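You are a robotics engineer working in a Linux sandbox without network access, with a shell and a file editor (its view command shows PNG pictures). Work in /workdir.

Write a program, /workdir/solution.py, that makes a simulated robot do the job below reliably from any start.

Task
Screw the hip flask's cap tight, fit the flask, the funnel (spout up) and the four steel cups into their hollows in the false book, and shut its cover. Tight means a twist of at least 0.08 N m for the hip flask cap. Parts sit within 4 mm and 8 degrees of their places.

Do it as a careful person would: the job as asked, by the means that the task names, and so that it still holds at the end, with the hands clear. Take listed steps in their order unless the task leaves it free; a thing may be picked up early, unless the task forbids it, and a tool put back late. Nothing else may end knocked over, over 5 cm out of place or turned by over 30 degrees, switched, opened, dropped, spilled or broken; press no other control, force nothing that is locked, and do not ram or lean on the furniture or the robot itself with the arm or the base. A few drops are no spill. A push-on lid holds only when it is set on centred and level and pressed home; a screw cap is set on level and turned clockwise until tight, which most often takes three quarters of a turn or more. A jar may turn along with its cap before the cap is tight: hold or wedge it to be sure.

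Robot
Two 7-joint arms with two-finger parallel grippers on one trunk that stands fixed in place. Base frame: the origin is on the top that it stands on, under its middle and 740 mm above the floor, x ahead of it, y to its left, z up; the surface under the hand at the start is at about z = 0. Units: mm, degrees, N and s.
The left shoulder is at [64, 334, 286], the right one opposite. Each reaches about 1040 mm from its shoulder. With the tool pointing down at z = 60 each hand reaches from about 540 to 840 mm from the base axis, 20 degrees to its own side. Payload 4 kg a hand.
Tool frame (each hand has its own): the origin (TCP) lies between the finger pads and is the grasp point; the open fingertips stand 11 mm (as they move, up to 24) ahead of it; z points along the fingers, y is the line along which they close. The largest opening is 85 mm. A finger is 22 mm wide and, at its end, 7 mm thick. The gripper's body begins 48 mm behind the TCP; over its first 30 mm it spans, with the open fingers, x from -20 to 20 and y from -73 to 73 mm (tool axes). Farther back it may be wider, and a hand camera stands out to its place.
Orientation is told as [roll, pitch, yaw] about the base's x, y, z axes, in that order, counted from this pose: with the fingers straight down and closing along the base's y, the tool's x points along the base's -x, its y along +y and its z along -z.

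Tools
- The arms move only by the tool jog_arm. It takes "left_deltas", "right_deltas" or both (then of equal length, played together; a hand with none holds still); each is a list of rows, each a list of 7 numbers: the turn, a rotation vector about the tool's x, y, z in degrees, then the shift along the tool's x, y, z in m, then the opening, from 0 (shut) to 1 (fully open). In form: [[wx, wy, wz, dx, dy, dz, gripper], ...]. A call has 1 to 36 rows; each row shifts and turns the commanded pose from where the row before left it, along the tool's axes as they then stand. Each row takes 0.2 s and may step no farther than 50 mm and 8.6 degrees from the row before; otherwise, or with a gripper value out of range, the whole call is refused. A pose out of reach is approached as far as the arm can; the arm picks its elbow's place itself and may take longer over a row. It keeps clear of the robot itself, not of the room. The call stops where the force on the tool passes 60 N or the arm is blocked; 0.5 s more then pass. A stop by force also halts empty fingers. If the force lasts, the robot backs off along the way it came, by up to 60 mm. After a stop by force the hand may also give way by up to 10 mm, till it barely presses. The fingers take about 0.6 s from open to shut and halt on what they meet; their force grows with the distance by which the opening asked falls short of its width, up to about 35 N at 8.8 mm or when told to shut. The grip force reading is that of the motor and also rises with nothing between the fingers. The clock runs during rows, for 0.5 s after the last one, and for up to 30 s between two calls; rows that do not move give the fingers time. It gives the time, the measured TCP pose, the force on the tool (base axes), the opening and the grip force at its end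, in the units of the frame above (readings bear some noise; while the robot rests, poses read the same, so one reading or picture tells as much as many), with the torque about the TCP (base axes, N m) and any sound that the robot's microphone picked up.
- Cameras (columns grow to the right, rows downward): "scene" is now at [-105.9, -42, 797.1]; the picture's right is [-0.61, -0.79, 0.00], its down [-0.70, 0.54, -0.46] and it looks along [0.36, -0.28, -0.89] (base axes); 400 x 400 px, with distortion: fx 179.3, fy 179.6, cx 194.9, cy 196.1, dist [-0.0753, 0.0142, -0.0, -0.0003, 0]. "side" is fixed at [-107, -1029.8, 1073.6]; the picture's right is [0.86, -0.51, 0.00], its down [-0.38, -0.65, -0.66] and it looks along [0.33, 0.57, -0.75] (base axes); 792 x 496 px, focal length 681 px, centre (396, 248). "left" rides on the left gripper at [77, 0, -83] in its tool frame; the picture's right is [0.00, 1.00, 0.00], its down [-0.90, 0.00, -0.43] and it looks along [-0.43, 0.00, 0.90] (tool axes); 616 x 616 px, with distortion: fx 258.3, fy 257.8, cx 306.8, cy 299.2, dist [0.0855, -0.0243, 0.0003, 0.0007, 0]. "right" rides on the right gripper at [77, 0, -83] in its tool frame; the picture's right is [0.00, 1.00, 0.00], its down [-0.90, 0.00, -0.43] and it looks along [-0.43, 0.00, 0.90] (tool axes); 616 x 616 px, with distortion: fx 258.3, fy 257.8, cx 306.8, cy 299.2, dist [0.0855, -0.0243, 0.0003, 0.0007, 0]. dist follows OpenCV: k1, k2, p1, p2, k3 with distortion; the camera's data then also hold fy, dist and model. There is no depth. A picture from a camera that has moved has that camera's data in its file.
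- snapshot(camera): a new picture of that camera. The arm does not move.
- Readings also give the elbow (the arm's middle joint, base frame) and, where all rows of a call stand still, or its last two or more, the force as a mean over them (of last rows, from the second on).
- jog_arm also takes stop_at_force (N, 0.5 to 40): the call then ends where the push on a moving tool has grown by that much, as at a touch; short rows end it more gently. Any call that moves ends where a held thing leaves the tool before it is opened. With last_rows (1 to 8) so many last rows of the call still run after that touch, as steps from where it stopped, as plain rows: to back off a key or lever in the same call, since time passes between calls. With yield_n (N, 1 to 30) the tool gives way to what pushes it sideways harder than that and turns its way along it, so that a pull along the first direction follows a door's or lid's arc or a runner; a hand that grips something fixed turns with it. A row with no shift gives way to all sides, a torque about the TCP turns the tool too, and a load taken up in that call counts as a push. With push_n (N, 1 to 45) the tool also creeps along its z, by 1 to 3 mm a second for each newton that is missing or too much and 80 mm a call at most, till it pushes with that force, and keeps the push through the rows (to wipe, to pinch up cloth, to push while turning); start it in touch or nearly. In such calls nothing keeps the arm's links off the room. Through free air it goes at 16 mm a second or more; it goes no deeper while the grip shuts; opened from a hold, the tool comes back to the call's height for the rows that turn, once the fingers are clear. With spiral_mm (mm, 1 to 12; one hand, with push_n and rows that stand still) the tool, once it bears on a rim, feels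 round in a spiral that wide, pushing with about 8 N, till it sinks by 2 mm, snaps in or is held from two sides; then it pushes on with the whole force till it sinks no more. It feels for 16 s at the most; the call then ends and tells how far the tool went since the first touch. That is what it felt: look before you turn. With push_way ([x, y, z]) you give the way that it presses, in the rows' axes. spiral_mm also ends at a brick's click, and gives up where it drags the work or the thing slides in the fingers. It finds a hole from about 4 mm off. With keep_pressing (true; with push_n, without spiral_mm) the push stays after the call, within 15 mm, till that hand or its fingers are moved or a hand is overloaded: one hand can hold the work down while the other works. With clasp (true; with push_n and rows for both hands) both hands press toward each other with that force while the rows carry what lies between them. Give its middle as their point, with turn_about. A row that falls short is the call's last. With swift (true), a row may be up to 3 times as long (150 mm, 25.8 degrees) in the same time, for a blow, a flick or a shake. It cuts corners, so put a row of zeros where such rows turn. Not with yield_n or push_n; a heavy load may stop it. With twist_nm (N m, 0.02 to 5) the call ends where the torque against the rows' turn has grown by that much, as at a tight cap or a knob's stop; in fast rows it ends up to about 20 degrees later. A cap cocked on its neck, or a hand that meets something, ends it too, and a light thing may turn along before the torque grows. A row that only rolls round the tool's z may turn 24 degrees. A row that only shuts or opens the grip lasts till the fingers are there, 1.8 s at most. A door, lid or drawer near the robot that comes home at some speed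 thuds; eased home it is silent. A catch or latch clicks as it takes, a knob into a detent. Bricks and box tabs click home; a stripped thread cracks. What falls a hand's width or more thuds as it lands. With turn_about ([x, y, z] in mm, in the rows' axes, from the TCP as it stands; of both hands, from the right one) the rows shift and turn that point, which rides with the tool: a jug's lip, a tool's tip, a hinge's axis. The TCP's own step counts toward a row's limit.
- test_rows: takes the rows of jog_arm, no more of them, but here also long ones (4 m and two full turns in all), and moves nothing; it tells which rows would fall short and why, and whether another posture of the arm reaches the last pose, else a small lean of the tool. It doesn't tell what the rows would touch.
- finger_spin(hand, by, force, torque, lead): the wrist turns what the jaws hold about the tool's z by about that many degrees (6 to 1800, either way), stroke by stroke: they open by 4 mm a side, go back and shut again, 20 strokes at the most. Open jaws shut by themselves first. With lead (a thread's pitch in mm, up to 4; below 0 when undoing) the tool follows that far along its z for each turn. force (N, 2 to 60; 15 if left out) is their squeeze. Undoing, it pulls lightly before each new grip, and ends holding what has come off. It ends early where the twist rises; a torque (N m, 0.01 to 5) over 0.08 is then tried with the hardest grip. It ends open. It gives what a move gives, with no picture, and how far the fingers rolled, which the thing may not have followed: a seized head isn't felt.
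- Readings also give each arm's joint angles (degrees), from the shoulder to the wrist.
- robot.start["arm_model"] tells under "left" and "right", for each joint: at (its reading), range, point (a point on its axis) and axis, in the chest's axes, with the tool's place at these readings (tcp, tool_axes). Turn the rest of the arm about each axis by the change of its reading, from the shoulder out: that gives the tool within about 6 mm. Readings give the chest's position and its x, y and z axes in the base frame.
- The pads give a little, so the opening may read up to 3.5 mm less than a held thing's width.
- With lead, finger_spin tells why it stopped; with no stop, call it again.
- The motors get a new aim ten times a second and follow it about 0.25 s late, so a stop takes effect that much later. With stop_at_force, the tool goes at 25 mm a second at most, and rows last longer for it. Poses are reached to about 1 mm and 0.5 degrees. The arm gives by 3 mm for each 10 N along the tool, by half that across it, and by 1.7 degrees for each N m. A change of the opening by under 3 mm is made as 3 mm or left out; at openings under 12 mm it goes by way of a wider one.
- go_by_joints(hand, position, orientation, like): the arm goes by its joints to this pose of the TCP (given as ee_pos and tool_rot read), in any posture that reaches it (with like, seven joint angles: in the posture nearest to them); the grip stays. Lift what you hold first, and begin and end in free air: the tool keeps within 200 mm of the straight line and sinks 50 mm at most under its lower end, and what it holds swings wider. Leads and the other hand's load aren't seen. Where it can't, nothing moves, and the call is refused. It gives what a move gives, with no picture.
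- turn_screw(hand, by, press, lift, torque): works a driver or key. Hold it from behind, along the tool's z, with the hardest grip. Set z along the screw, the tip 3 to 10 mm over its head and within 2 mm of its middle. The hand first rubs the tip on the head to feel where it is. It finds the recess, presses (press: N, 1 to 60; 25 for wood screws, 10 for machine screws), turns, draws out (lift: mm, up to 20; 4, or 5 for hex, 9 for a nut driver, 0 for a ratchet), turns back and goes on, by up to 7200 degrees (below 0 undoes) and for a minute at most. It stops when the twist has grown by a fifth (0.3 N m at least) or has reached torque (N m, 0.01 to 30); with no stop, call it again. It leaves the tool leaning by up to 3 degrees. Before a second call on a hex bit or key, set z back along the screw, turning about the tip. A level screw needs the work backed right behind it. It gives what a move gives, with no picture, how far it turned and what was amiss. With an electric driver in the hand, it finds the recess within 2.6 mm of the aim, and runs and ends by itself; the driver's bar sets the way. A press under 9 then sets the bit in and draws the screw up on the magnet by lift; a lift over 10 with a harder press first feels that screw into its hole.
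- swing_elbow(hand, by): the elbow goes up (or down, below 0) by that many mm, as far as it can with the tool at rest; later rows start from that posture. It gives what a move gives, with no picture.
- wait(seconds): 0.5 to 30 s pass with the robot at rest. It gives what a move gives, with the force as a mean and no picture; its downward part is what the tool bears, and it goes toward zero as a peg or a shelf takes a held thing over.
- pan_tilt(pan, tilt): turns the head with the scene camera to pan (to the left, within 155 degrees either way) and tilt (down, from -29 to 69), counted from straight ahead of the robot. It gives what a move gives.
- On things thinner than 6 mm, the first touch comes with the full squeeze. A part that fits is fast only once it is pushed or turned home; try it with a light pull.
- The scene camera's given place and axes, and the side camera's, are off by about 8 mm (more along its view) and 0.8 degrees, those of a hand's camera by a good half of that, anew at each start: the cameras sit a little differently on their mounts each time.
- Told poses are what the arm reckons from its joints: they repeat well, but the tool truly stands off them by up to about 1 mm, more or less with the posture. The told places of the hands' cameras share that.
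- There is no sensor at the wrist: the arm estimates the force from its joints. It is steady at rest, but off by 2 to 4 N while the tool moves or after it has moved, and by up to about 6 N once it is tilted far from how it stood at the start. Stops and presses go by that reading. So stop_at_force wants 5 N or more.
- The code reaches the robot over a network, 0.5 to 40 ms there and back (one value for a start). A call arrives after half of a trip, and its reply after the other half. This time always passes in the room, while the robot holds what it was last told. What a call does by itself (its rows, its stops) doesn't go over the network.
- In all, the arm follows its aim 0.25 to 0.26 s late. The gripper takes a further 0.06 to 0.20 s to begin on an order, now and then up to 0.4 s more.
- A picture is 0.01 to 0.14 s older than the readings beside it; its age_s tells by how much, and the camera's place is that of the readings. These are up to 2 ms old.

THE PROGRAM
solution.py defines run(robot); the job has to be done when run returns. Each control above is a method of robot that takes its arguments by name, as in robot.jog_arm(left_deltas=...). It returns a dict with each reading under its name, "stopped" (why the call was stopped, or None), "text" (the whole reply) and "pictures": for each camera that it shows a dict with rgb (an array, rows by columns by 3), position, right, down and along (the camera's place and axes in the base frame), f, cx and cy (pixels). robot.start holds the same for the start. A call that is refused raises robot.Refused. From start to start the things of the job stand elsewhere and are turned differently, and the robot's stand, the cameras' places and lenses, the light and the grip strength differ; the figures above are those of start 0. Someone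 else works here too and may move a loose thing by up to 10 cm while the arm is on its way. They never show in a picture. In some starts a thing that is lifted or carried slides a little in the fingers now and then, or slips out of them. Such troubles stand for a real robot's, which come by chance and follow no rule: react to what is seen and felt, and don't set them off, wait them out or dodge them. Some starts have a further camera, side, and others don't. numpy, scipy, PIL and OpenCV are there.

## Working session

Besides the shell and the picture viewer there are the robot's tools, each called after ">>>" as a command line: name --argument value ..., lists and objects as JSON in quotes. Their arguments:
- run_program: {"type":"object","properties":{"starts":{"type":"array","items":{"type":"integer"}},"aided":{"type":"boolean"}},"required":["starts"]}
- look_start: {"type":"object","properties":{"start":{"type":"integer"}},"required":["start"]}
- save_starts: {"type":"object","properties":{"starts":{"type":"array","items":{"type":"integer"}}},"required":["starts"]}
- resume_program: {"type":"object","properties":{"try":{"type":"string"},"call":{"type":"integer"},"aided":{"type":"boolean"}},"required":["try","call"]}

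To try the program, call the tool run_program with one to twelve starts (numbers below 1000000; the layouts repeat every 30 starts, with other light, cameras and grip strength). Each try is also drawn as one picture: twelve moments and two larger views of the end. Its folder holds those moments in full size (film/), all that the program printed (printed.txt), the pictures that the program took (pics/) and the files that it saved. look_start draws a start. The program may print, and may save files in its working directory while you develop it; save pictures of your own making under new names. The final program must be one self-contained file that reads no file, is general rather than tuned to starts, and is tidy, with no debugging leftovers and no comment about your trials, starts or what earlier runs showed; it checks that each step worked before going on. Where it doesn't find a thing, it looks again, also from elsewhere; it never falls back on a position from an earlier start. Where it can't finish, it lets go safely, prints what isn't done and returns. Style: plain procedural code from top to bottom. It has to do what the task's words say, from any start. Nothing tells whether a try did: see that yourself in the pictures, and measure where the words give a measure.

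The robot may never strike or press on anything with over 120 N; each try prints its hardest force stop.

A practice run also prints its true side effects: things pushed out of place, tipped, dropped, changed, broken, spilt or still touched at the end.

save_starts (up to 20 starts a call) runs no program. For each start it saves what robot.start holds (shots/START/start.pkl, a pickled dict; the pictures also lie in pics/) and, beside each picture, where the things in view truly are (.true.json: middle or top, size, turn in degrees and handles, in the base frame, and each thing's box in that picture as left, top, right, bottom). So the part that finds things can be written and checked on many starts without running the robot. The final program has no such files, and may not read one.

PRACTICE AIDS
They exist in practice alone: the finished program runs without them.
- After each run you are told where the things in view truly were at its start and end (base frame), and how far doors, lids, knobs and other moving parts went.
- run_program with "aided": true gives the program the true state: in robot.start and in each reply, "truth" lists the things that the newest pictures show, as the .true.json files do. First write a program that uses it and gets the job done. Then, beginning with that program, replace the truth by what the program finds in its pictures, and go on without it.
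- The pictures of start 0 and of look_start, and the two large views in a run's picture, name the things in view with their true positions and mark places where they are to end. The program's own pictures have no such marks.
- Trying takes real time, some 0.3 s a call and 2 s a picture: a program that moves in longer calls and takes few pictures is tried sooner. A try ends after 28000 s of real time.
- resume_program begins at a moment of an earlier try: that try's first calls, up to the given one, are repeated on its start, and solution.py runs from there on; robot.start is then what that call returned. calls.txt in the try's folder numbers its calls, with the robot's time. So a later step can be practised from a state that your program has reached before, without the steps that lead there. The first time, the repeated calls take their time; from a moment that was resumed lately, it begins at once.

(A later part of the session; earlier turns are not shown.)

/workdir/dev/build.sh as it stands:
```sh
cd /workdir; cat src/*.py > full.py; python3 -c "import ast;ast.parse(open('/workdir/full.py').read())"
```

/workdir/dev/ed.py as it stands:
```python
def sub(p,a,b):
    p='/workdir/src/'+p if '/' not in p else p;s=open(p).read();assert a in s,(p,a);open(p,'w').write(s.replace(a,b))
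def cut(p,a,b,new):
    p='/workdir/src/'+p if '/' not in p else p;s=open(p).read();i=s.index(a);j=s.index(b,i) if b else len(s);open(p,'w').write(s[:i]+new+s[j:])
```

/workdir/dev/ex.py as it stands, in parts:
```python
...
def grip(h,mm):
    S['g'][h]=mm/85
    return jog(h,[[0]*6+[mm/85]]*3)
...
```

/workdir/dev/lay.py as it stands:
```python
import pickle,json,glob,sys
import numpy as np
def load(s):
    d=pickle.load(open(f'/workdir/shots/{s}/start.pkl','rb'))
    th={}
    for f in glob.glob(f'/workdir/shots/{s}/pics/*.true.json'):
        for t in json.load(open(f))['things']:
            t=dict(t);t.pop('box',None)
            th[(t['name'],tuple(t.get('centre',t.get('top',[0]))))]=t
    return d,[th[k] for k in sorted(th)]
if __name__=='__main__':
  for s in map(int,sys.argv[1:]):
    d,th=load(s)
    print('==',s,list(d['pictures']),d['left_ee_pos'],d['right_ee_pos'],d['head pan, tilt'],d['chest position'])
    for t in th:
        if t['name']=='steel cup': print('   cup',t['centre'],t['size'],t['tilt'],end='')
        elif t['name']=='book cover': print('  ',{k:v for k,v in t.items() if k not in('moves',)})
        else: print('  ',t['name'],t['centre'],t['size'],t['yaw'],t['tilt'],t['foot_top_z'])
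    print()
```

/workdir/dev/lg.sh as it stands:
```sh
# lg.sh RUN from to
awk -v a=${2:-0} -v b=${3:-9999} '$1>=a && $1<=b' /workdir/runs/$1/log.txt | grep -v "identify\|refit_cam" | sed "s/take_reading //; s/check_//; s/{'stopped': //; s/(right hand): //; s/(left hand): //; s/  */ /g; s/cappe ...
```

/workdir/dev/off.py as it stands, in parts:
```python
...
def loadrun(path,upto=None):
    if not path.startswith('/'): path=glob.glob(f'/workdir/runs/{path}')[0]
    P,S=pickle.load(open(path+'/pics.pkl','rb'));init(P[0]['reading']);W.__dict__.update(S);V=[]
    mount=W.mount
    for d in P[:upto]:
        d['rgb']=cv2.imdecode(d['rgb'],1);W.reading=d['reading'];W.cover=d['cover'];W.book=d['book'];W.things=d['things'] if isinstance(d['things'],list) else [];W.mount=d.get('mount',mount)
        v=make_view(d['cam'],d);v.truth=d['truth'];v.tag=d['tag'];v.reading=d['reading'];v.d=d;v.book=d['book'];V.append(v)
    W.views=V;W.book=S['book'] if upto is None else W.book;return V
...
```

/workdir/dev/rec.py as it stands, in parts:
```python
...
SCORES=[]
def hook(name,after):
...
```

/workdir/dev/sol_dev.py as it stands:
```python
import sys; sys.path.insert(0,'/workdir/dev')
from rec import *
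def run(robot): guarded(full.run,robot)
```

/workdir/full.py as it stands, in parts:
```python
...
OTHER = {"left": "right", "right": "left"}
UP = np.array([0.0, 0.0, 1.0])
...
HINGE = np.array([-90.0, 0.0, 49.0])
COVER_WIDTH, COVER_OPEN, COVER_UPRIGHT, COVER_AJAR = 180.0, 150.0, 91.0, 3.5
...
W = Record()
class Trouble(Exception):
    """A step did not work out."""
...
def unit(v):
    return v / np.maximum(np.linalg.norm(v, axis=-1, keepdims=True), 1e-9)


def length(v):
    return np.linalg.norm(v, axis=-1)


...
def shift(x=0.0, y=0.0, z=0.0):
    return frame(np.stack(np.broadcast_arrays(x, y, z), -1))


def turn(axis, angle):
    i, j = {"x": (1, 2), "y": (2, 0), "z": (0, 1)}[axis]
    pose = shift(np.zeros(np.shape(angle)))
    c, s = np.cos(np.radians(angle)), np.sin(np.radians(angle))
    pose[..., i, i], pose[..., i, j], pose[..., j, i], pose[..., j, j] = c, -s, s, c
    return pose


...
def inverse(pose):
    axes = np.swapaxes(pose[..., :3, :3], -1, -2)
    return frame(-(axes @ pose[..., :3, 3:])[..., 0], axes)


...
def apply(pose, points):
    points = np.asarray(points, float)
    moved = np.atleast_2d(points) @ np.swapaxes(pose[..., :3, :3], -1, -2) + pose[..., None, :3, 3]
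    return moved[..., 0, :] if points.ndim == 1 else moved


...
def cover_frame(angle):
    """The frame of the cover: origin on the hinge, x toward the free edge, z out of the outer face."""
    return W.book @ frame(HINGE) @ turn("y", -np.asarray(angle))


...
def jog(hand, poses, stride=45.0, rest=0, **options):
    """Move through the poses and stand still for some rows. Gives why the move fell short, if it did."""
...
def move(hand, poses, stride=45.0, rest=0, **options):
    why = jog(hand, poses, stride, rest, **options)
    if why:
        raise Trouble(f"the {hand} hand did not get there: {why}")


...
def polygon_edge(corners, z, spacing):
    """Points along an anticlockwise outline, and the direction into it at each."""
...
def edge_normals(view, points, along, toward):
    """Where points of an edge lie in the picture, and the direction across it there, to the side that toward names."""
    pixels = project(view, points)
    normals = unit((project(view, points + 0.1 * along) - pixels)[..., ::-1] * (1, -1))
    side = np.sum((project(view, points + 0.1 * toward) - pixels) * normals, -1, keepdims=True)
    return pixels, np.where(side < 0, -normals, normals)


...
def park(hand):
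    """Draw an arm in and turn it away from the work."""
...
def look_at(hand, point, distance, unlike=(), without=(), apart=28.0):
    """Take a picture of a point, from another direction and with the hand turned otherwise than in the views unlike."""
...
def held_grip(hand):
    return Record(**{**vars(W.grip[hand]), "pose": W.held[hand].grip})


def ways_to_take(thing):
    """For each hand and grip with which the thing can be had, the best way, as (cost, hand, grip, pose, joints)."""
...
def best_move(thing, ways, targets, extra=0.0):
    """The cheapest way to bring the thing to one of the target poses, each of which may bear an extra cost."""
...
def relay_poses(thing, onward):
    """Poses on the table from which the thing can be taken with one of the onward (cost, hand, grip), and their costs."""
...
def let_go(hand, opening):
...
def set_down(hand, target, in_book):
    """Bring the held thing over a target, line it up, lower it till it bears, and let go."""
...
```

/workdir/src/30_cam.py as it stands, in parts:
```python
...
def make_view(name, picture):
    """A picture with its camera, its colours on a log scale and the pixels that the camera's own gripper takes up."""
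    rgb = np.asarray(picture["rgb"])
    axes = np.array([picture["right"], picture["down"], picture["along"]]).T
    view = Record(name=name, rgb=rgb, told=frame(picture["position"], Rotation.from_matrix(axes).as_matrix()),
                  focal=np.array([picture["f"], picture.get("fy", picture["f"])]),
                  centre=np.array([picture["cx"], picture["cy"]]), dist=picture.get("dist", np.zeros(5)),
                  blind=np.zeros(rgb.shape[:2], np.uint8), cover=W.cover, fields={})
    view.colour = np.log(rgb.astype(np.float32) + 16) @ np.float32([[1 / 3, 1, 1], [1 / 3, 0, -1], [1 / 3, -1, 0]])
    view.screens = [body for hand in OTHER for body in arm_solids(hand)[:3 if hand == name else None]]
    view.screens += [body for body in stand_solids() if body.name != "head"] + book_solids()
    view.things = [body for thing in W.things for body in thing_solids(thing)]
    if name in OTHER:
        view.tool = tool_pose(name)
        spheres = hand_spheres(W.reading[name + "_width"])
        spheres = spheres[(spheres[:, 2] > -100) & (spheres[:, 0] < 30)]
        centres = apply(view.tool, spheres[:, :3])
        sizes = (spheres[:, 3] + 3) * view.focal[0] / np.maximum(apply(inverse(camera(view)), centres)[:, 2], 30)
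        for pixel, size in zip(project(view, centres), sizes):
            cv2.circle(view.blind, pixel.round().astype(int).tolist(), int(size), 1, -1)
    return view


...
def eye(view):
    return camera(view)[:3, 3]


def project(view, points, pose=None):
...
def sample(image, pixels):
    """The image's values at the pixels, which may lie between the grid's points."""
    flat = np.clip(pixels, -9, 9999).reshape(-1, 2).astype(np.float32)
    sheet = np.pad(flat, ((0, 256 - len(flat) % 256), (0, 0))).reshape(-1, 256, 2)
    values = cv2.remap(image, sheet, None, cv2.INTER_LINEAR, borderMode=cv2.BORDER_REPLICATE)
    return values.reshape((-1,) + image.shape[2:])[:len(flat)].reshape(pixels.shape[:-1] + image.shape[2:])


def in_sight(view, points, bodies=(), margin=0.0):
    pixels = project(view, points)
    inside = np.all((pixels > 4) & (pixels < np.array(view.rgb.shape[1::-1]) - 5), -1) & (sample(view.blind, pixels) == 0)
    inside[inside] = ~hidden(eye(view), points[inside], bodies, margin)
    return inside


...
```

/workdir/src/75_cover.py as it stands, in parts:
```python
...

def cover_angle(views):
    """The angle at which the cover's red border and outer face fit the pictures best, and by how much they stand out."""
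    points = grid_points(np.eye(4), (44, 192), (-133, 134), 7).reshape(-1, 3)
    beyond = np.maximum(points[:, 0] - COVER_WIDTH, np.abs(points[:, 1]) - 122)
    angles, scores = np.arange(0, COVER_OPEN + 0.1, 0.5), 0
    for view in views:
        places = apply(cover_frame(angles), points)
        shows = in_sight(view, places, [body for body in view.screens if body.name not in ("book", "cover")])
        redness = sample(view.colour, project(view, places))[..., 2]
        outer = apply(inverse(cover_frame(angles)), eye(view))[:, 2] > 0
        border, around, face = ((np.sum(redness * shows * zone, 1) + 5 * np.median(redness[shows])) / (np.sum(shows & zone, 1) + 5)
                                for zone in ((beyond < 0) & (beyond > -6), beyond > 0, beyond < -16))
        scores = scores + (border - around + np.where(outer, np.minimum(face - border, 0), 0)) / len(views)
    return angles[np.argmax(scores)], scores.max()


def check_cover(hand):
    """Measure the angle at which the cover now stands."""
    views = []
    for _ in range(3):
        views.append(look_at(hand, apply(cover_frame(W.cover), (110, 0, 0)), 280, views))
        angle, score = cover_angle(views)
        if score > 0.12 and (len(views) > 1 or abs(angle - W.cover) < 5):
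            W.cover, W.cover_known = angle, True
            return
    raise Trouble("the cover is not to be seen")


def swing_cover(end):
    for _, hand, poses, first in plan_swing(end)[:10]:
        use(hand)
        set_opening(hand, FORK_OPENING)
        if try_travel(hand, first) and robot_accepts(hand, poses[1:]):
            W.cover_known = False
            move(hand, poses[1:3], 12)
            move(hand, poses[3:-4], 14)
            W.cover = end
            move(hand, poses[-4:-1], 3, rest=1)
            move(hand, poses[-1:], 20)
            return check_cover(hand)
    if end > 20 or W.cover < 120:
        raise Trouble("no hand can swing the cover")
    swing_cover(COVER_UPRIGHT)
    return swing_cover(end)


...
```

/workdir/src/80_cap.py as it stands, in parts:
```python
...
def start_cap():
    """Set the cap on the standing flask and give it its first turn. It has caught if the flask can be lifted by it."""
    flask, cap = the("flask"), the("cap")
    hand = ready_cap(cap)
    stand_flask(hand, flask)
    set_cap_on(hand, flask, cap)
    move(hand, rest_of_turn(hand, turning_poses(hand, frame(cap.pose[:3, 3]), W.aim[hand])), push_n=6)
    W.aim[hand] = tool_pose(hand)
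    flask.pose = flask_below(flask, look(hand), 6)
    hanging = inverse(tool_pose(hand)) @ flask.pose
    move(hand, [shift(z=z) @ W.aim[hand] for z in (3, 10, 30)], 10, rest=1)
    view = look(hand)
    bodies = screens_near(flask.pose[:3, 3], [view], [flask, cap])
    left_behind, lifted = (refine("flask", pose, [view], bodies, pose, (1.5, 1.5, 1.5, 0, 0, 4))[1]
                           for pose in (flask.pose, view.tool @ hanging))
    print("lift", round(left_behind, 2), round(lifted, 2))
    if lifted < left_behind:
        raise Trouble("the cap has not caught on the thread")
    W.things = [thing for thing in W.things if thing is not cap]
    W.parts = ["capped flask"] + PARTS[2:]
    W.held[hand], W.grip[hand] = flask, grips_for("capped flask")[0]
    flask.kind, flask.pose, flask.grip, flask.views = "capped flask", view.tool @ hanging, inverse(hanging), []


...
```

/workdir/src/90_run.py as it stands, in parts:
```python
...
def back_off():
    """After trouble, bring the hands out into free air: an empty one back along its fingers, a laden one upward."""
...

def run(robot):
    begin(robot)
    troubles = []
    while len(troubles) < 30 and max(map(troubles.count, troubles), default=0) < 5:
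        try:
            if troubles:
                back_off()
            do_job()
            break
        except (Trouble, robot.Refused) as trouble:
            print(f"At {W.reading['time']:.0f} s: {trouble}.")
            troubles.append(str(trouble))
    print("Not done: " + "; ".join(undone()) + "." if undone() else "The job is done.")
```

View /workdir/v/a.png

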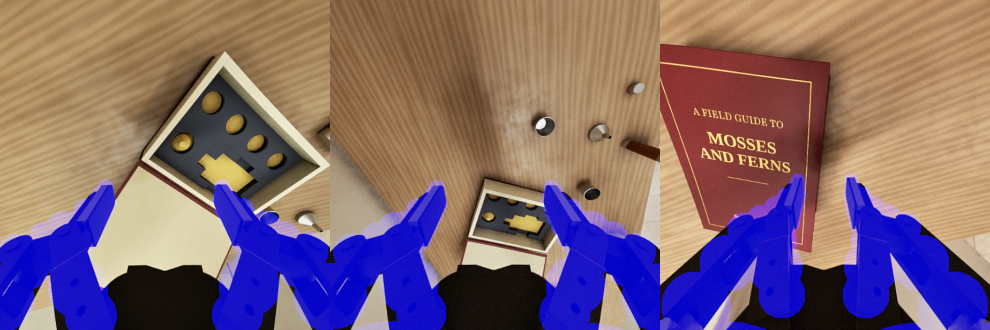

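```bash
cd /workdir/dev && python3 - <<'EOF'
from ed import *
sub('30_cam.py','''            cv2.circle(view.blind, pixel.round().astype(int).tolist(), int(size), 1, -1)
''','''            cv2.circle(view.blind, pixel.round().astype(int).tolist(), int(size), 1, -1)
        view.blind[int(project(view, apply(view.tool, (20, 0, -51)))[1]):] = 1
''')
cut('75_cover.py','def cover_angle','def swing_cover','''def cover_angle(views):
    """The angle at which the cover's red border fits the pictures best, and the share of it that does."""
    points, inward = polygon_edge([(40, -122), (COVER_WIDTH, -122), (COVER_WIDTH, 122), (40, 122)], 0, 6)
    points, inward = points[inward[:, 0] < 0.5], inward[inward[:, 0] < 0.5]
    angles = np.arange(0, COVER_OPEN + 0.1, 0.25)
    border, ahead, outside = (apply(cover_frame(angles), points + 1.5 * inward + step) for step in (0, np.cross(UP, inward), -inward))
    found, count = 0, 12
    for view in views:
        red = cv2.GaussianBlur(view.colour @ np.float32([0, -1, 2]), (0, 0), 0.7)
        red = np.clip((red - np.median(red[view.blind == 0])) / 0.15 - 1, 0, 1)
        pixels, normals = edge_normals(view, border, ahead - border, outside - border)
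        beside = pixels + normals * (2 + 5 * view.focal[0] / length(border - eye(view)))[..., None]
        shows = in_sight(view, border, [body for body in view.screens if body.name not in ("book", "cover")])
        shows &= np.abs(unit(apply(inverse(cover_frame(angles)), eye(view))[:, ::2])[:, 1:]) > 0.15
        found, count = found + np.sum((sample(red, pixels) - sample(red, beside)) * shows, 1), count + shows.sum(1)
    return angles[np.argmax(found / count)], np.max(found / count)


def check_cover(hand):
    """Measure the angle at which the cover now stands."""
    views = []
    for _ in range(4):
        views.append(look_at(hand, apply(cover_frame(W.cover), (110, 0, 0)), 280, views))
        angle, share = cover_angle(views)
        if share > 0.4 and (len(views) > 1 or abs(angle - W.cover) < 5):
            W.cover, W.cover_known = angle, True
            return
    raise Trouble("the cover is not to be seen")


''')
EOF
sh build.sh; cat > t9.py <<'EOF'
from off import *
for run in sys.argv[1:]:
    V=loadrun(run);mount=W.mount;out=[]
    for i,v in enumerate(V):
        c=[t for t in v.truth or [] if t['name']=='book cover']
        if not c or v.name not in OTHER or np.allclose(v.d.get('mount',mount)[v.name],np.eye(4)): continue
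        W.mount=v.d.get('mount',mount);W.book=v.book
        p=apply(inverse(W.book),c[0]['centre'])-HINGE;ta=np.degrees(np.arctan2(p[2],p[0]))
        a,s=cover_angle([v])
        if s>.25: out.append(f'{i}:{ta:.0f}/{a:.0f}/{s:.2f}')
    print(run,*out)
EOF
python3 t9.py 012_start7 012_start16 024_start9 025_start9
```

```text
012_start7 3:150/149/0.60 5:150/150/0.48 7:150/61/0.60 8:150/148/0.61 11:150/150/0.67 16:150/148/0.37
012_start16 0:148/147/0.62 2:148/146/0.38 10:150/150/0.74 11:150/150/0.80 12:91/91/0.78 13:91/92/0.34 19:150/150/0.58
024_start9 4:150/150/0.63 8:150/150/0.56 10:150/149/0.65 12:150/149/0.75
025_start9 33:150/145/0.33 41:149/149/0.51 43:149/150/0.58 44:9/9/0.80 45:9/9/0.85
```

```bash
cd /workdir/dev && python3 - <<'EOF'
from ed import *
sub('90_run.py','''def run(robot):''','''def retire(hand):
    """Set down on the table whatever a hand still holds, and take the hand away."""
    thing = W.held[hand]
    if thing is not None:
        plan = best_move(thing, ways_to_take(thing), relay_poses(thing, [(0, hand, held_grip(hand))])[0])
        if np.isfinite(plan.cost):
            set_down(hand, plan.target, False)
        else:
            jog(hand, [shift(z=-W.aim[hand][2, 3]) @ W.aim[hand]], 4, stop_at_force=7)
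            let_go(hand, W.grip[hand].width + 9)
    park(hand)


def run(robot):''')
sub('90_run.py','''    print("Not done: "''','''    for hand in sorted(OTHER, key=lambda hand: W.held[hand] is not None) if W.table is not None else ():
        try:
            back_off()
            retire(hand)
        except (Trouble, robot.Refused) as trouble:
            print(f"At the end: {trouble}.")
    print("Not done: "''')
sub('80_cap.py','''    print("lift", round(left_behind, 2), round(lifted, 2))
''','')
EOF
cat >> rec.py <<'EOF'
hook('start_cap',lambda r:f"{np.round(SCORES[-2:],2).tolist()}")
hook('set_down',lambda r,h,t,b:f"{h} {np.int32(t[:3,3])}")
EOF
sh build.sh; cp sol_dev.py ../solution.py; cd ..
```

```text
(no output)
```

>>> run_program --starts '[9]' --aided true

```text
start 9: the program ran to its end; ended at 468 s after 308 calls; force stops 0; side effects: none; picture: runs/026_start9/film.png
truly, at the start (base frame, mm): false book middle [387.0, -287.0, 24.0], turned -77.0 degrees; hip flask middle [272.0, -589.0, 53.0], turned 12.0 degrees; small steel funnel middle [363.0, -573.0, 19.0], turned -133.0 degrees; steel cup middle [285.0, -454.0, 18.0], turned -139.0 degrees; steel cup middle [483.0, -529.0, 18.0], turned 156.0 degrees; steel cup middle [158.0, -81.0, 18.0], turned 53.0 degrees; steel cup middle [31.0, -206.0, 18.0], turned 104.0 degrees; hip flask cap middle [373.0, -664.0, 8.0], turned -16.0 degrees; book cover middle [349.0, -123.0, 94.0], turned to 150.0 degrees (shut 0.0, open 150.0)
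truly, at the end (base frame, mm): false book middle [389.0, -289.0, 24.0], turned -78.0 degrees; hip flask middle [346.0, -268.0, 16.0], turned -77.0 degrees; small steel funnel middle [457.0, -243.0, 25.0], turned -46.0 degrees; steel cup middle [373.0, -341.0, 24.0], turned -138.0 degrees; steel cup middle [426.0, -329.0, 24.0], turned 168.0 degrees; steel cup middle [478.0, -316.0, 24.0], turned -41.0 degrees; steel cup middle [320.0, -352.0, 24.0], turned 101.0 degrees; hip flask cap middle [396.0, -257.0, 16.0], turned -77.0 degrees
truly, parts that move: book cover turns from 0 (shut) to 150 (open) degrees: 150 at the start, -0 to 150 on the way, -0 at the end
The job is done.
real 616 sim 467.6
```

```bash
cd /workdir; sh dev/lg.sh 026_start9 0 9999 150
```

```text
12.7 swing_elbow right -> 13.8
22.3 swing_elbow right -> 24.8
32.3 swing_elbow right -> 33.7
47.4 swing_elbow right -> 48.9
75.8 search missing [] pics 14 (69s)
83.0 resting cap [0.63, 0.7] err[-0.3 0.1 -0.5] tilt 0/0 
87.8 take right cap tilt 0 w18.5 f22.2 (10s)
89.5 held 0.57 w18.5 [-0.2 -0.1 0.3 2.1] err[-0.3 0.2 -0.5] tilt 2/0 pic15 
92.2 swing_elbow right -> 93.6
93.6 held 0.51 w18.5 [-0.3 -0.1 0.2 2.3] err[-0.1 0.2 -1.1] tilt 0/2 pic16 
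95.5 held 0.52 w18.5 [ 0.5 0.1 -0.2 0.7] err[ 0.6 0.7 -0.4] tilt 2/2 pic17 
100.4 right [271.7, -589.5, 126.0] 'row 9 FORCE'} 
100.4 set_cap_on z99.4 [(53.0, 12.0), (124.0, 54.0)] (30s)
111.3 start_cap [0.48, 0.57] (124s)
111.3 meeting [ 614 -478 35] tilt -75 w20 (9s)
129.1 held 0.67 w18.5 [ 1.9 0.1 -1.2 0.3] err[-0.1 1.5 2.7] tilt 1/0 pic20 
193.7 right [614.1, -479.8, 155.9] 'the twist at the wrist rose to the torque asked for', 'fingers rolled': '31.0', 'strokes': '3'} 
200.7 held 0.66 w18.5 [ 2.1 -0. -1.2 1.6] err[-0.2 0.5 1.4] tilt 0/0 pic21 
200.7 tighten_cap [(84.0, -75.0), (135.0, -33.0)] (152s)
200.7 PLAN G [ 613 -479 32] right tilt 0 w18.5 cost 176 cover 150 final False to [ 614 -408 0] 
208.6 held 0.75 w18.5 [2.6 0.7 0.2 1.2] err[-0.7 0.6 -0.2] tilt 1/0 pic22 
210.2 held 0.71 w18.5 [2.9 0.6 0.2 1.2] err[-1.3 0.4 -0.4] tilt 0/1 pic23 
216.2 resting G [0.6, 0.6] err[-0.1 0.8 0. ] tilt 0/0 
216.2 set_down right [ 614 -408 0] (12s)
216.2 PLAN G [ 615 -409 0] right tilt -60 w58 cost 51 cover 150 final False to [ 761 -490 9] (2s)
224.2 resting G [0.74, 0.66] err[0.1 0.9 0. ] tilt 0/0 
228.9 take right G tilt -60 w58.0 f25.6 (9s)
230.6 held 0.77 w58.0 [-0.1 0.8 0.1 -0.6] err[-0.2 1.4 0.3] tilt 1/0 pic26 
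236.1 held 0.78 w58.0 [-2. 0.6 4.1 -0.7] err[ 0.2 -0.2 -0.1] tilt 90/90 pic27 
237.6 held 0.78 w58.0 [-1.9 0.5 4. -0.6] err[ 0.3 -0.5 -0.4] tilt 90/90 pic28 
243.7 resting G [0.75, 0.75] err[ 0.5 -0.2 -0.2] tilt 90/90 
243.7 set_down right [ 761 -490 9] (18s)
243.7 PLAN G [ 761 -490 9] right tilt 90 w58 cost 14 cover 150 final True to [ 293 -278 16] 
251.1 swing_elbow right -> 253.7
253.7 resting G [0.71, 0.72] err[ 0.2 -0.4 -0.2] tilt 90/90 
258.1 take right G tilt 90 w58.0 f25.1 (12s)
259.8 held 0.67 w58.0 [-0.1 0.3 0.7 -0.8] err[-0. 0.2 -0.3] tilt 91/90 pic31 
265.8 swing_elbow right -> 267.0
267.0 held 0.66 w58.0 [-0.7 -0.4 0.2 -0.6] err[-0.5 -0. 0.2] tilt 90/89 pic32 
268.7 held 0.70 w58.0 [-0.7 -0.1 0. -0.6] err[-0.1 0.2 0.2] tilt 90/89 pic33 
273.6 right [339.9, -267.2, 30.0] 'row 6 FORCE'} 
277.1 set_down right [ 293 -278 16] (25s)
277.1 PLAN funnel [ 363 -572 0] right tilt 0 w8.6 cost 3 cover 150 final True to [ 454 -240 6] 
282.6 resting funnel [0.64, 0.63] err[-0.2 0.2 0. ] tilt 0/0 
286.9 take right funnel tilt 0 w8.8 f27.8 (9s)
288.6 held 0.74 w8.8 [-0.3 0.3 1. -0.3] err[-0.4 0.6 -1.2] tilt 0/0 pic35 
292.3 held 0.75 w8.8 [ 0.8 0.4 0.6 -1.7] err[ 0. 0.4 -0.7] tilt 2/0 pic36 
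294.0 held 0.73 w8.8 [ 1.2 0.6 0.2 -2.5] err[-0.2 0.3 0. ] tilt 1/2 pic37 
302.2 set_down right [ 454 -240 6] (16s)
302.2 PLAN cup [ 483 -529 0] right tilt 0 w37 cost 3 cover 150 final True to [ 424 -325 6] 
307.4 resting cup [0.63, 0.58] err[ 0.6 -0.6 0.5] tilt 0/0 
314.9 take right cup tilt 0 w36.5 f27.1 (12s)
316.6 held 0.84 w36.5 [-0.3 0.3 0.3 -0.3] err[-0.7 -0.1 -0.3] tilt 1/0 pic39 
319.1 held 0.70 w36.5 [-0. 0.3 0.5 -0.6] err[-0.1 -0.3 -0. ] tilt 1/0 pic40 
320.8 held 0.63 w36.5 [-0.6 0.5 0.8 -0. ] err[-1. 0.3 -0.9] tilt 1/1 pic41 
328.7 set_down right [ 424 -325 6] (16s)
328.7 PLAN cup [ 285 -453 0] right tilt -15 w37 cost 4 cover 150 final True to [ 371 -337 6] 
332.3 resting cup [0.54, 0.61] err[0.5 0.1 0.5] tilt 0/0 
339.5 take right cup tilt -15 w36.8 f22.9 (11s)
341.2 held 0.79 w36.8 [-1.6 -0.1 2.3 -0.4] err[-1.1 1.1 -1.5] tilt 1/0 pic43 
343.3 held 0.75 w36.5 [ 0. 0.1 2. -2.2] err[-0.9 1.6 -1.5] tilt 2/0 pic44 
345.0 held 0.66 w36.5 [ 0.3 -0.5 2.1 -3.4] err[-0.7 1.4 -1. ] tilt 2/1 pic45 
352.4 set_down right [ 371 -337 6] (16s)
352.4 PLAN cup [158 -81 0] right tilt -15 w37 cost 10 cover 150 final True to [ 476 -313 6] 
360.9 swing_elbow right -> 362.5
362.5 resting cup [0.67, 0.58] err[ 0.1 -0.1 0.5] tilt 0/0 
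366.7 take right cup tilt -15 w36.8 f22.5 (13s)
368.4 held 0.91 w36.8 [-0.4 0. 1.6 -0.2] err[ 0.6 -0.9 -1.3] tilt 0/0 pic47 
373.6 held 0.76 w36.5 [ 0.4 1. -0.1 0. ] err[-0.2 -0.3 -0.8] tilt 3/4 pic48 
375.3 held 0.57 w36.5 [ 1.1 0.5 -0.1 -2.6] err[-1.1 0.2 -0.8] tilt 3/1 pic49 
378.7 right [479.2, -312.5, 62.7] 'row 5 FORCE'} 
379.6 held 0.56 w36.5 [ 0.7 0.8 0.5 -2.6] err[-0.7 0.1 -1.2] tilt 1/3 pic50 
384.5 right [478.5, -311.3, 55.0] 'row 6 FORCE'} 
388.0 set_down right [ 476 -313 6] (31s)
388.0 PLAN cup [ 30 -206 0] right tilt -30 w37 cost 23 cover 150 final True to [ 318 -350 6] 
394.7 resting cup [0.68, 0.66] err[-0.3 -0.2 0.5] tilt 0/0 
400.2 take right cup tilt -30 w36.8 f23.7 (12s)
401.9 held 0.85 w36.8 [-1.1 -0. 1.1 -0.3] err[-1. -1.7 -0.7] tilt 1/0 pic52 
405.9 held 0.64 w36.8 [-1. -0.1 1.4 -0.2] err[-1.4 -1.7 -1.4] tilt 1/1 pic53 
407.6 held 0.63 w36.8 [-2. -0.4 2.2 -0.5] err[-2.3 -2.1 -1.6] tilt 0/0 pic54 
412.5 right [324.3, -343.9, 52.8] 'row 6 FORCE'} 
416.0 set_down right [ 318 -350 6] (20s)
429.6 fit_packed cup 0.52 [-0.6 1.7 0.1 1.7 2.2 -0. ] True err[0.1 0.7 0.8] tilt 3/0 
429.6 fit_packed cup 0.47 [-0.3 -0.3 -1.2 -1. -1.4 -0. ] True err[-0.5 0. -0.5] tilt 2/0 
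429.6 fit_packed cup 0.52 [-1.8 -1.1 1.1 -1.6 1.6 -0. ] True err[-1.4 1.3 1.8] tilt 2/0 
429.6 fit_packed funnel 0.56 [ 0.2 1.6 0.2 2.3 -0.8 0. ] True err[ 0. -0.3 0.4] tilt 2/0 
429.6 fit_packed cup 0.55 [ 0.6 -1.3 0.1 -1.7 1.2 0. ] True err[-1.4 -0.2 0.8] tilt 2/0 
429.6 fit_packed G 0.65 [ 0.7 0.9 0. 0.7 -0.3 -0.2] True err[0.4 0.5 0.2] tilt 91/90 
449.0 right [448.0, -371.9, 84.3] {'heard': 'click'} 
452.1 cover_angle 0.0 0.85 
452.1 swing_cover None 3.5 (32s)
458.2 right [460.2, -334.3, 74.6] 'row 13 FORCE'} 
459.5 press_cover 50.4 (10s)
459.5 back_off 
459.5 back_off 
465.9 swing_elbow right -> 467.6
```

View /workdir/runs/026_start9/film.png

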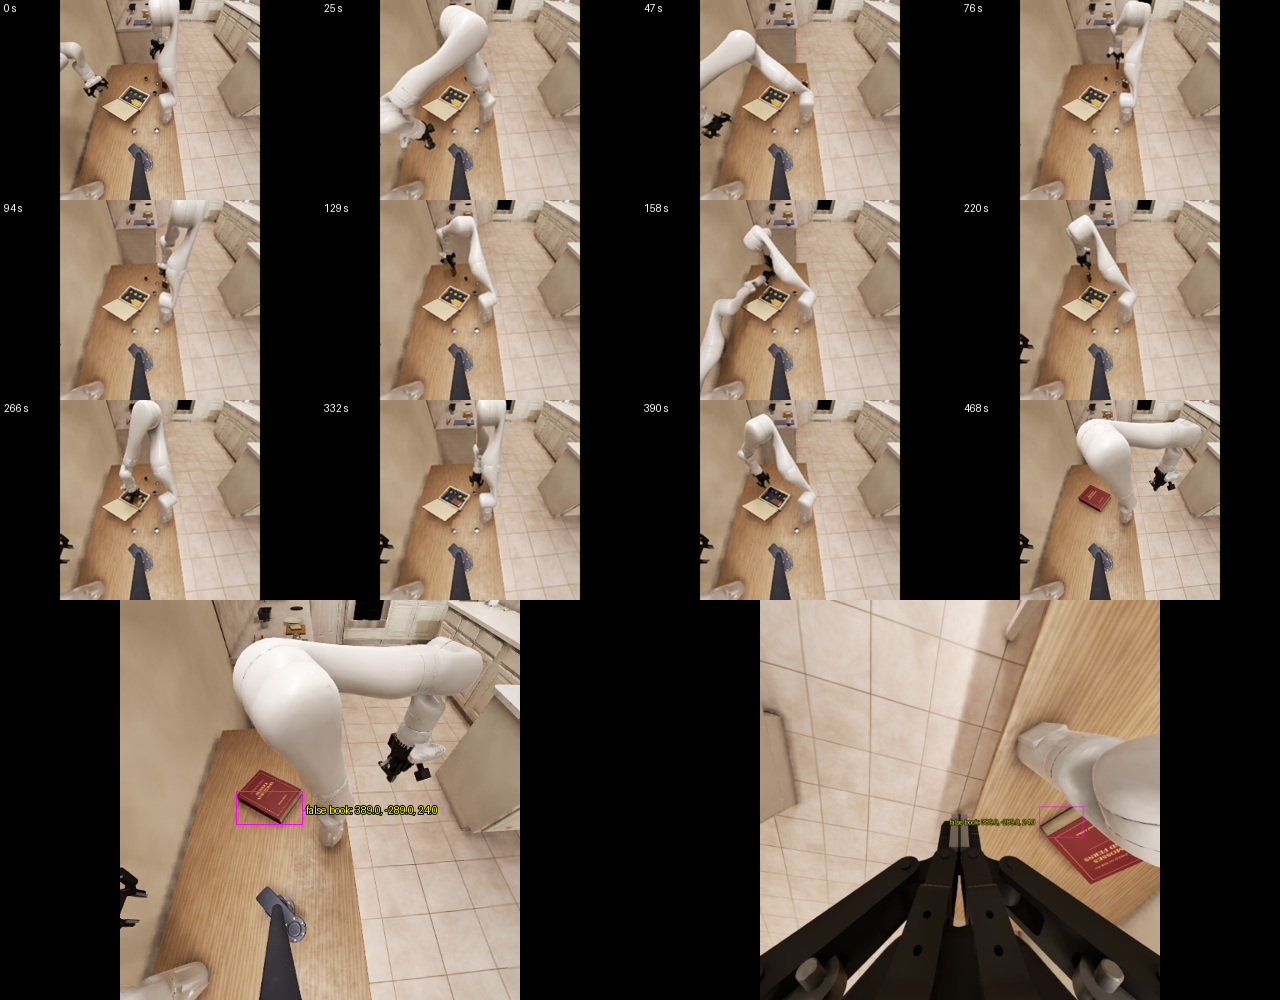

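```bash
cd /workdir/dev && python3 - <<'EOF'
from ed import *
sub('80_cap.py','''    move(hand, [shift(z=z) @ W.aim[hand] for z in (3, 10, 30)], 10, rest=1)
''','''    move(hand, shift(z=[3, 10, 30, 60]) @ W.aim[hand] @ turn("z", [0, 0, 0, -30]), 10, rest=1)
''')
EOF
sh build.sh; cd ..
```

```text
(no output)
```

>>> run_program --starts '[3,7,0,14]' --aided true

```text
start 3: the program ran to its end; ended at 118 s after 145 calls; force stops 0; side effects: none; picture: runs/027_start3/film.png
truly, at the start (base frame, mm): false book middle [351.0, -331.0, 24.0], turned -132.0 degrees; hip flask middle [683.0, -646.0, 53.0], turned 156.0 degrees; small steel funnel middle [532.0, -551.0, 19.0], turned 14.0 degrees; steel cup middle [253.0, -513.0, 18.0], turned -19.0 degrees; steel cup middle [357.0, -668.0, 18.0], turned 86.0 degrees; steel cup middle [177.0, -203.0, 18.0], turned -23.0 degrees; steel cup middle [173.0, -454.0, 18.0], turned -130.0 degrees; hip flask cap middle [438.0, -543.0, 8.0], turned -114.0 degrees; book cover middle [464.0, -206.0, 94.0], turned to 150.0 degrees (shut 0.0, open 150.0)
truly, at the end (base frame, mm): false book middle [351.0, -331.0, 24.0], turned -132.0 degrees; hip flask middle [683.0, -646.0, 53.0], turned 156.0 degrees; small steel funnel middle [532.0, -551.0, 19.0], turned 14.0 degrees; steel cup middle [253.0, -513.0, 18.0], turned -19.0 degrees; steel cup middle [357.0, -668.0, 18.0], turned 86.0 degrees; steel cup middle [177.0, -203.0, 18.0], turned -23.0 degrees; steel cup middle [173.0, -454.0, 18.0], turned -130.0 degrees; hip flask cap middle [776.0, -362.0, 8.0], turned -33.0 degrees; book cover middle [464.0, -206.0, 94.0], turned to 150.0 degrees (shut 0.0, open 150.0)
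truly, parts that move: book cover turns from 0 (shut) to 150 (open) degrees: 150 at the start, 150 to 150 on the way, 150 at the end
At 95 s: the right hand did not get there: right hand out of reach, approached as far as the arm can: row 4 (row 4: joint 4 at its end (1 is at the shoulder); short by 3.0 mm and 1.0 degrees).
At 100 s: the right hand did not get there: right hand out of reach, approached as far as the arm can: row 1 (row 1: joint 4 at its end (1 is at the shoulder); short by 6.0 mm and 5.0 degrees).
At 100 s: there is no clear way for the right hand.
At 101 s: there is no clear way for the right hand.
At 102 s: there is no clear way for the right hand.
At 103 s: there is no clear way for the right hand.
At 104 s: there is no clear way for the right hand.
At the end: the cap is not where it was.
Not done: the cap is not tight; a cup is not in its hollow; a cup is not in its hollow; a cup is not in its hollow; a funnel is not in its hollow; a cup is not in its hollow; a flask is not in its hollow; the cover is not shut.
real 134 sim 117.7

start 7: the program ran to its end; ended at 623 s after 463 calls; force stops 0; side effects: wk cup2 is still touched; picture: runs/027_start7/film.png
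truly, at the start (base frame, mm): false book middle [523.0, -479.0, 24.0], turned -18.0 degrees; hip flask middle [644.0, -656.0, 10.0], turned 69.0 degrees; small steel funnel middle [442.0, -734.0, 19.0], turned -126.0 degrees; steel cup middle [435.0, -619.0, 18.0], turned 51.0 degrees; steel cup middle [726.0, -597.0, 18.0], turned 35.0 degrees; steel cup middle [141.0, -508.0, 18.0], turned 130.0 degrees; steel cup middle [118.0, -255.0, 18.0], turned -142.0 degrees; hip flask cap middle [551.0, -755.0, 9.0], turned 84.0 degrees; book cover middle [363.0, -427.0, 94.0], turned to 150.0 degrees (shut 0.0, open 150.0)
truly, at the end (base frame, mm): false book middle [529.0, -481.0, 24.0], turned -18.0 degrees; hip flask middle [490.0, -507.0, 16.0], turned -18.0 degrees; small steel funnel middle [525.0, -399.0, 25.0], turned -112.0 degrees; steel cup middle [565.0, -521.0, 24.0], turned -12.0 degrees; steel cup middle [644.0, -216.0, 66.0], turned 116.0 degrees; steel cup middle [141.0, -508.0, 18.0], turned 130.0 degrees; steel cup middle [118.0, -255.0, 18.0], turned -142.0 degrees; hip flask cap middle [506.0, -459.0, 16.0], turned 162.0 degrees; book cover middle [370.0, -428.0, 94.0], turned to 150.0 degrees (shut 0.0, open 150.0)
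truly, parts that move: book cover turns from 0 (shut) to 150 (open) degrees: 150 at the start, 150 to 150 on the way, 150 at the end
At 430 s: the funnel does not go down into its place.
At 505 s: the cup does not go down into its place.
At 508 s: the cup has slid too far in the fingers.
At 536 s: the cup does not go down into its place.
At 563 s: the cup does not go down into its place.
At 568 s: the cup has slid too far in the fingers.
At 586 s: the cup does not go down into its place.
At 609 s: the cup does not go down into its place.
At the end: the cup does not go down into its place.
Not done: a cup is not in its hollow; a cup is not in its hollow; a cup is not in its hollow; the cover is not shut.
real 744 sim 622.5

start 0: the program ran to its end; ended at 175 s after 118 calls; force stops 0; side effects: none; picture: runs/027_start0/film.png
truly, at the start (base frame, mm): false book middle [253.0, -363.0, 24.0], turned 132.0 degrees; hip flask middle [402.0, -581.0, 53.0], turned 138.0 degrees; small steel funnel middle [264.0, -544.0, 19.0], turned 124.0 degrees; steel cup middle [380.0, -655.0, 18.0], turned -179.0 degrees; steel cup middle [510.0, -587.0, 18.0], turned 32.0 degrees; steel cup middle [32.0, -166.0, 18.0], turned -54.0 degrees; steel cup middle [218.0, -184.0, 18.0], turned -63.0 degrees; hip flask cap middle [452.0, -644.0, 8.0], turned 30.0 degrees; book cover middle [365.0, -488.0, 94.0], turned to 150.0 degrees (shut 0.0, open 150.0)
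truly, at the end (base frame, mm): false book middle [253.0, -363.0, 24.0], turned 132.0 degrees; hip flask middle [402.0, -581.0, 53.0], turned 138.0 degrees; small steel funnel middle [264.0, -544.0, 19.0], turned 124.0 degrees; steel cup middle [380.0, -655.0, 18.0], turned -179.0 degrees; steel cup middle [510.0, -587.0, 18.0], turned 32.0 degrees; steel cup middle [32.0, -166.0, 18.0], turned -54.0 degrees; steel cup middle [218.0, -184.0, 18.0], turned -63.0 degrees; hip flask cap middle [452.0, -644.0, 8.0], turned 30.0 degrees
truly, parts that move: book cover turns from 0 (shut) to 150 (open) degrees: 150 at the start, 91.7 to 150 on the way, 91.7 at the end
At 105 s: the cover is not to be seen.
At 119 s: the cover is not to be seen.
At 134 s: the cover is not to be seen.
At 150 s: the cover is not to be seen.
At 166 s: the cover is not to be seen.
Not done: the cap is not tight; a cup is not in its hollow; a funnel is not in its hollow; a cup is not in its hollow; a cup is not in its hollow; a cup is not in its hollow; a flask is not in its hollow; the cover is not shut.
real 156 sim 174.7

start 14: the program ran to its end; ended at 141 s after 77 calls; force stops 0; side effects: none; picture: runs/027_start14/film.png
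truly, at the start (base frame, mm): false book middle [262.0, 65.0, 24.0], turned -42.0 degrees; hip flask middle [398.0, 174.0, 53.0], turned 18.0 degrees; small steel funnel middle [520.0, 264.0, 19.0], turned -41.0 degrees; steel cup middle [450.0, 288.0, 18.0], turned 46.0 degrees; steel cup middle [376.0, 274.0, 18.0], turned 26.0 degrees; steel cup middle [84.0, -57.0, 18.0], turned -54.0 degrees; hip flask cap middle [587.0, 324.0, 8.0], turned -101.0 degrees
truly, at the end (base frame, mm): false book middle [262.0, 65.0, 24.0], turned -42.0 degrees; hip flask middle [398.0, 174.0, 53.0], turned 18.0 degrees; small steel funnel middle [520.0, 264.0, 19.0], turned -41.0 degrees; steel cup middle [450.0, 288.0, 18.0], turned 46.0 degrees; steel cup middle [376.0, 274.0, 18.0], turned 26.0 degrees; steel cup middle [84.0, -57.0, 18.0], turned -54.0 degrees; steel cup middle [104.0, 196.0, 18.0], turned -133.0 degrees; hip flask cap middle [587.0, 324.0, 8.0], turned -101.0 degrees; book cover middle [137.0, 177.0, 94.0], turned to 150.0 degrees (shut 0.0, open 150.0)
truly, parts that move: book cover turns from 0 (shut) to 150 (open) degrees: 150 at the start, 150 to 150 on the way, 150 at the end
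At 52 s: the left hand did not get there: stopped in row 5 (left hand): the arm was blocked (forearm on something outside); the commanded pose is now the measured one.
At 135 s: the left hand did not get there: stopped in row 12 (left hand): the arm was blocked (forearm on something outside); the commanded pose is now the measured one.
At 135 s: there is no way to take the cap.
At 135 s: there is no way to take the cap.
At 135 s: there is no way to take the cap.
At 135 s: there is no way to take the cap.
At 135 s: there is no way to take the cap.
Not done: the cap is not tight; a cup is not in its hollow; a cup is not in its hollow; a cup is not in its hollow; a cup is not in its hollow; a funnel is not in its hollow; a flask is not in its hollow; the cover is not shut.
real 123 sim 141.2
```

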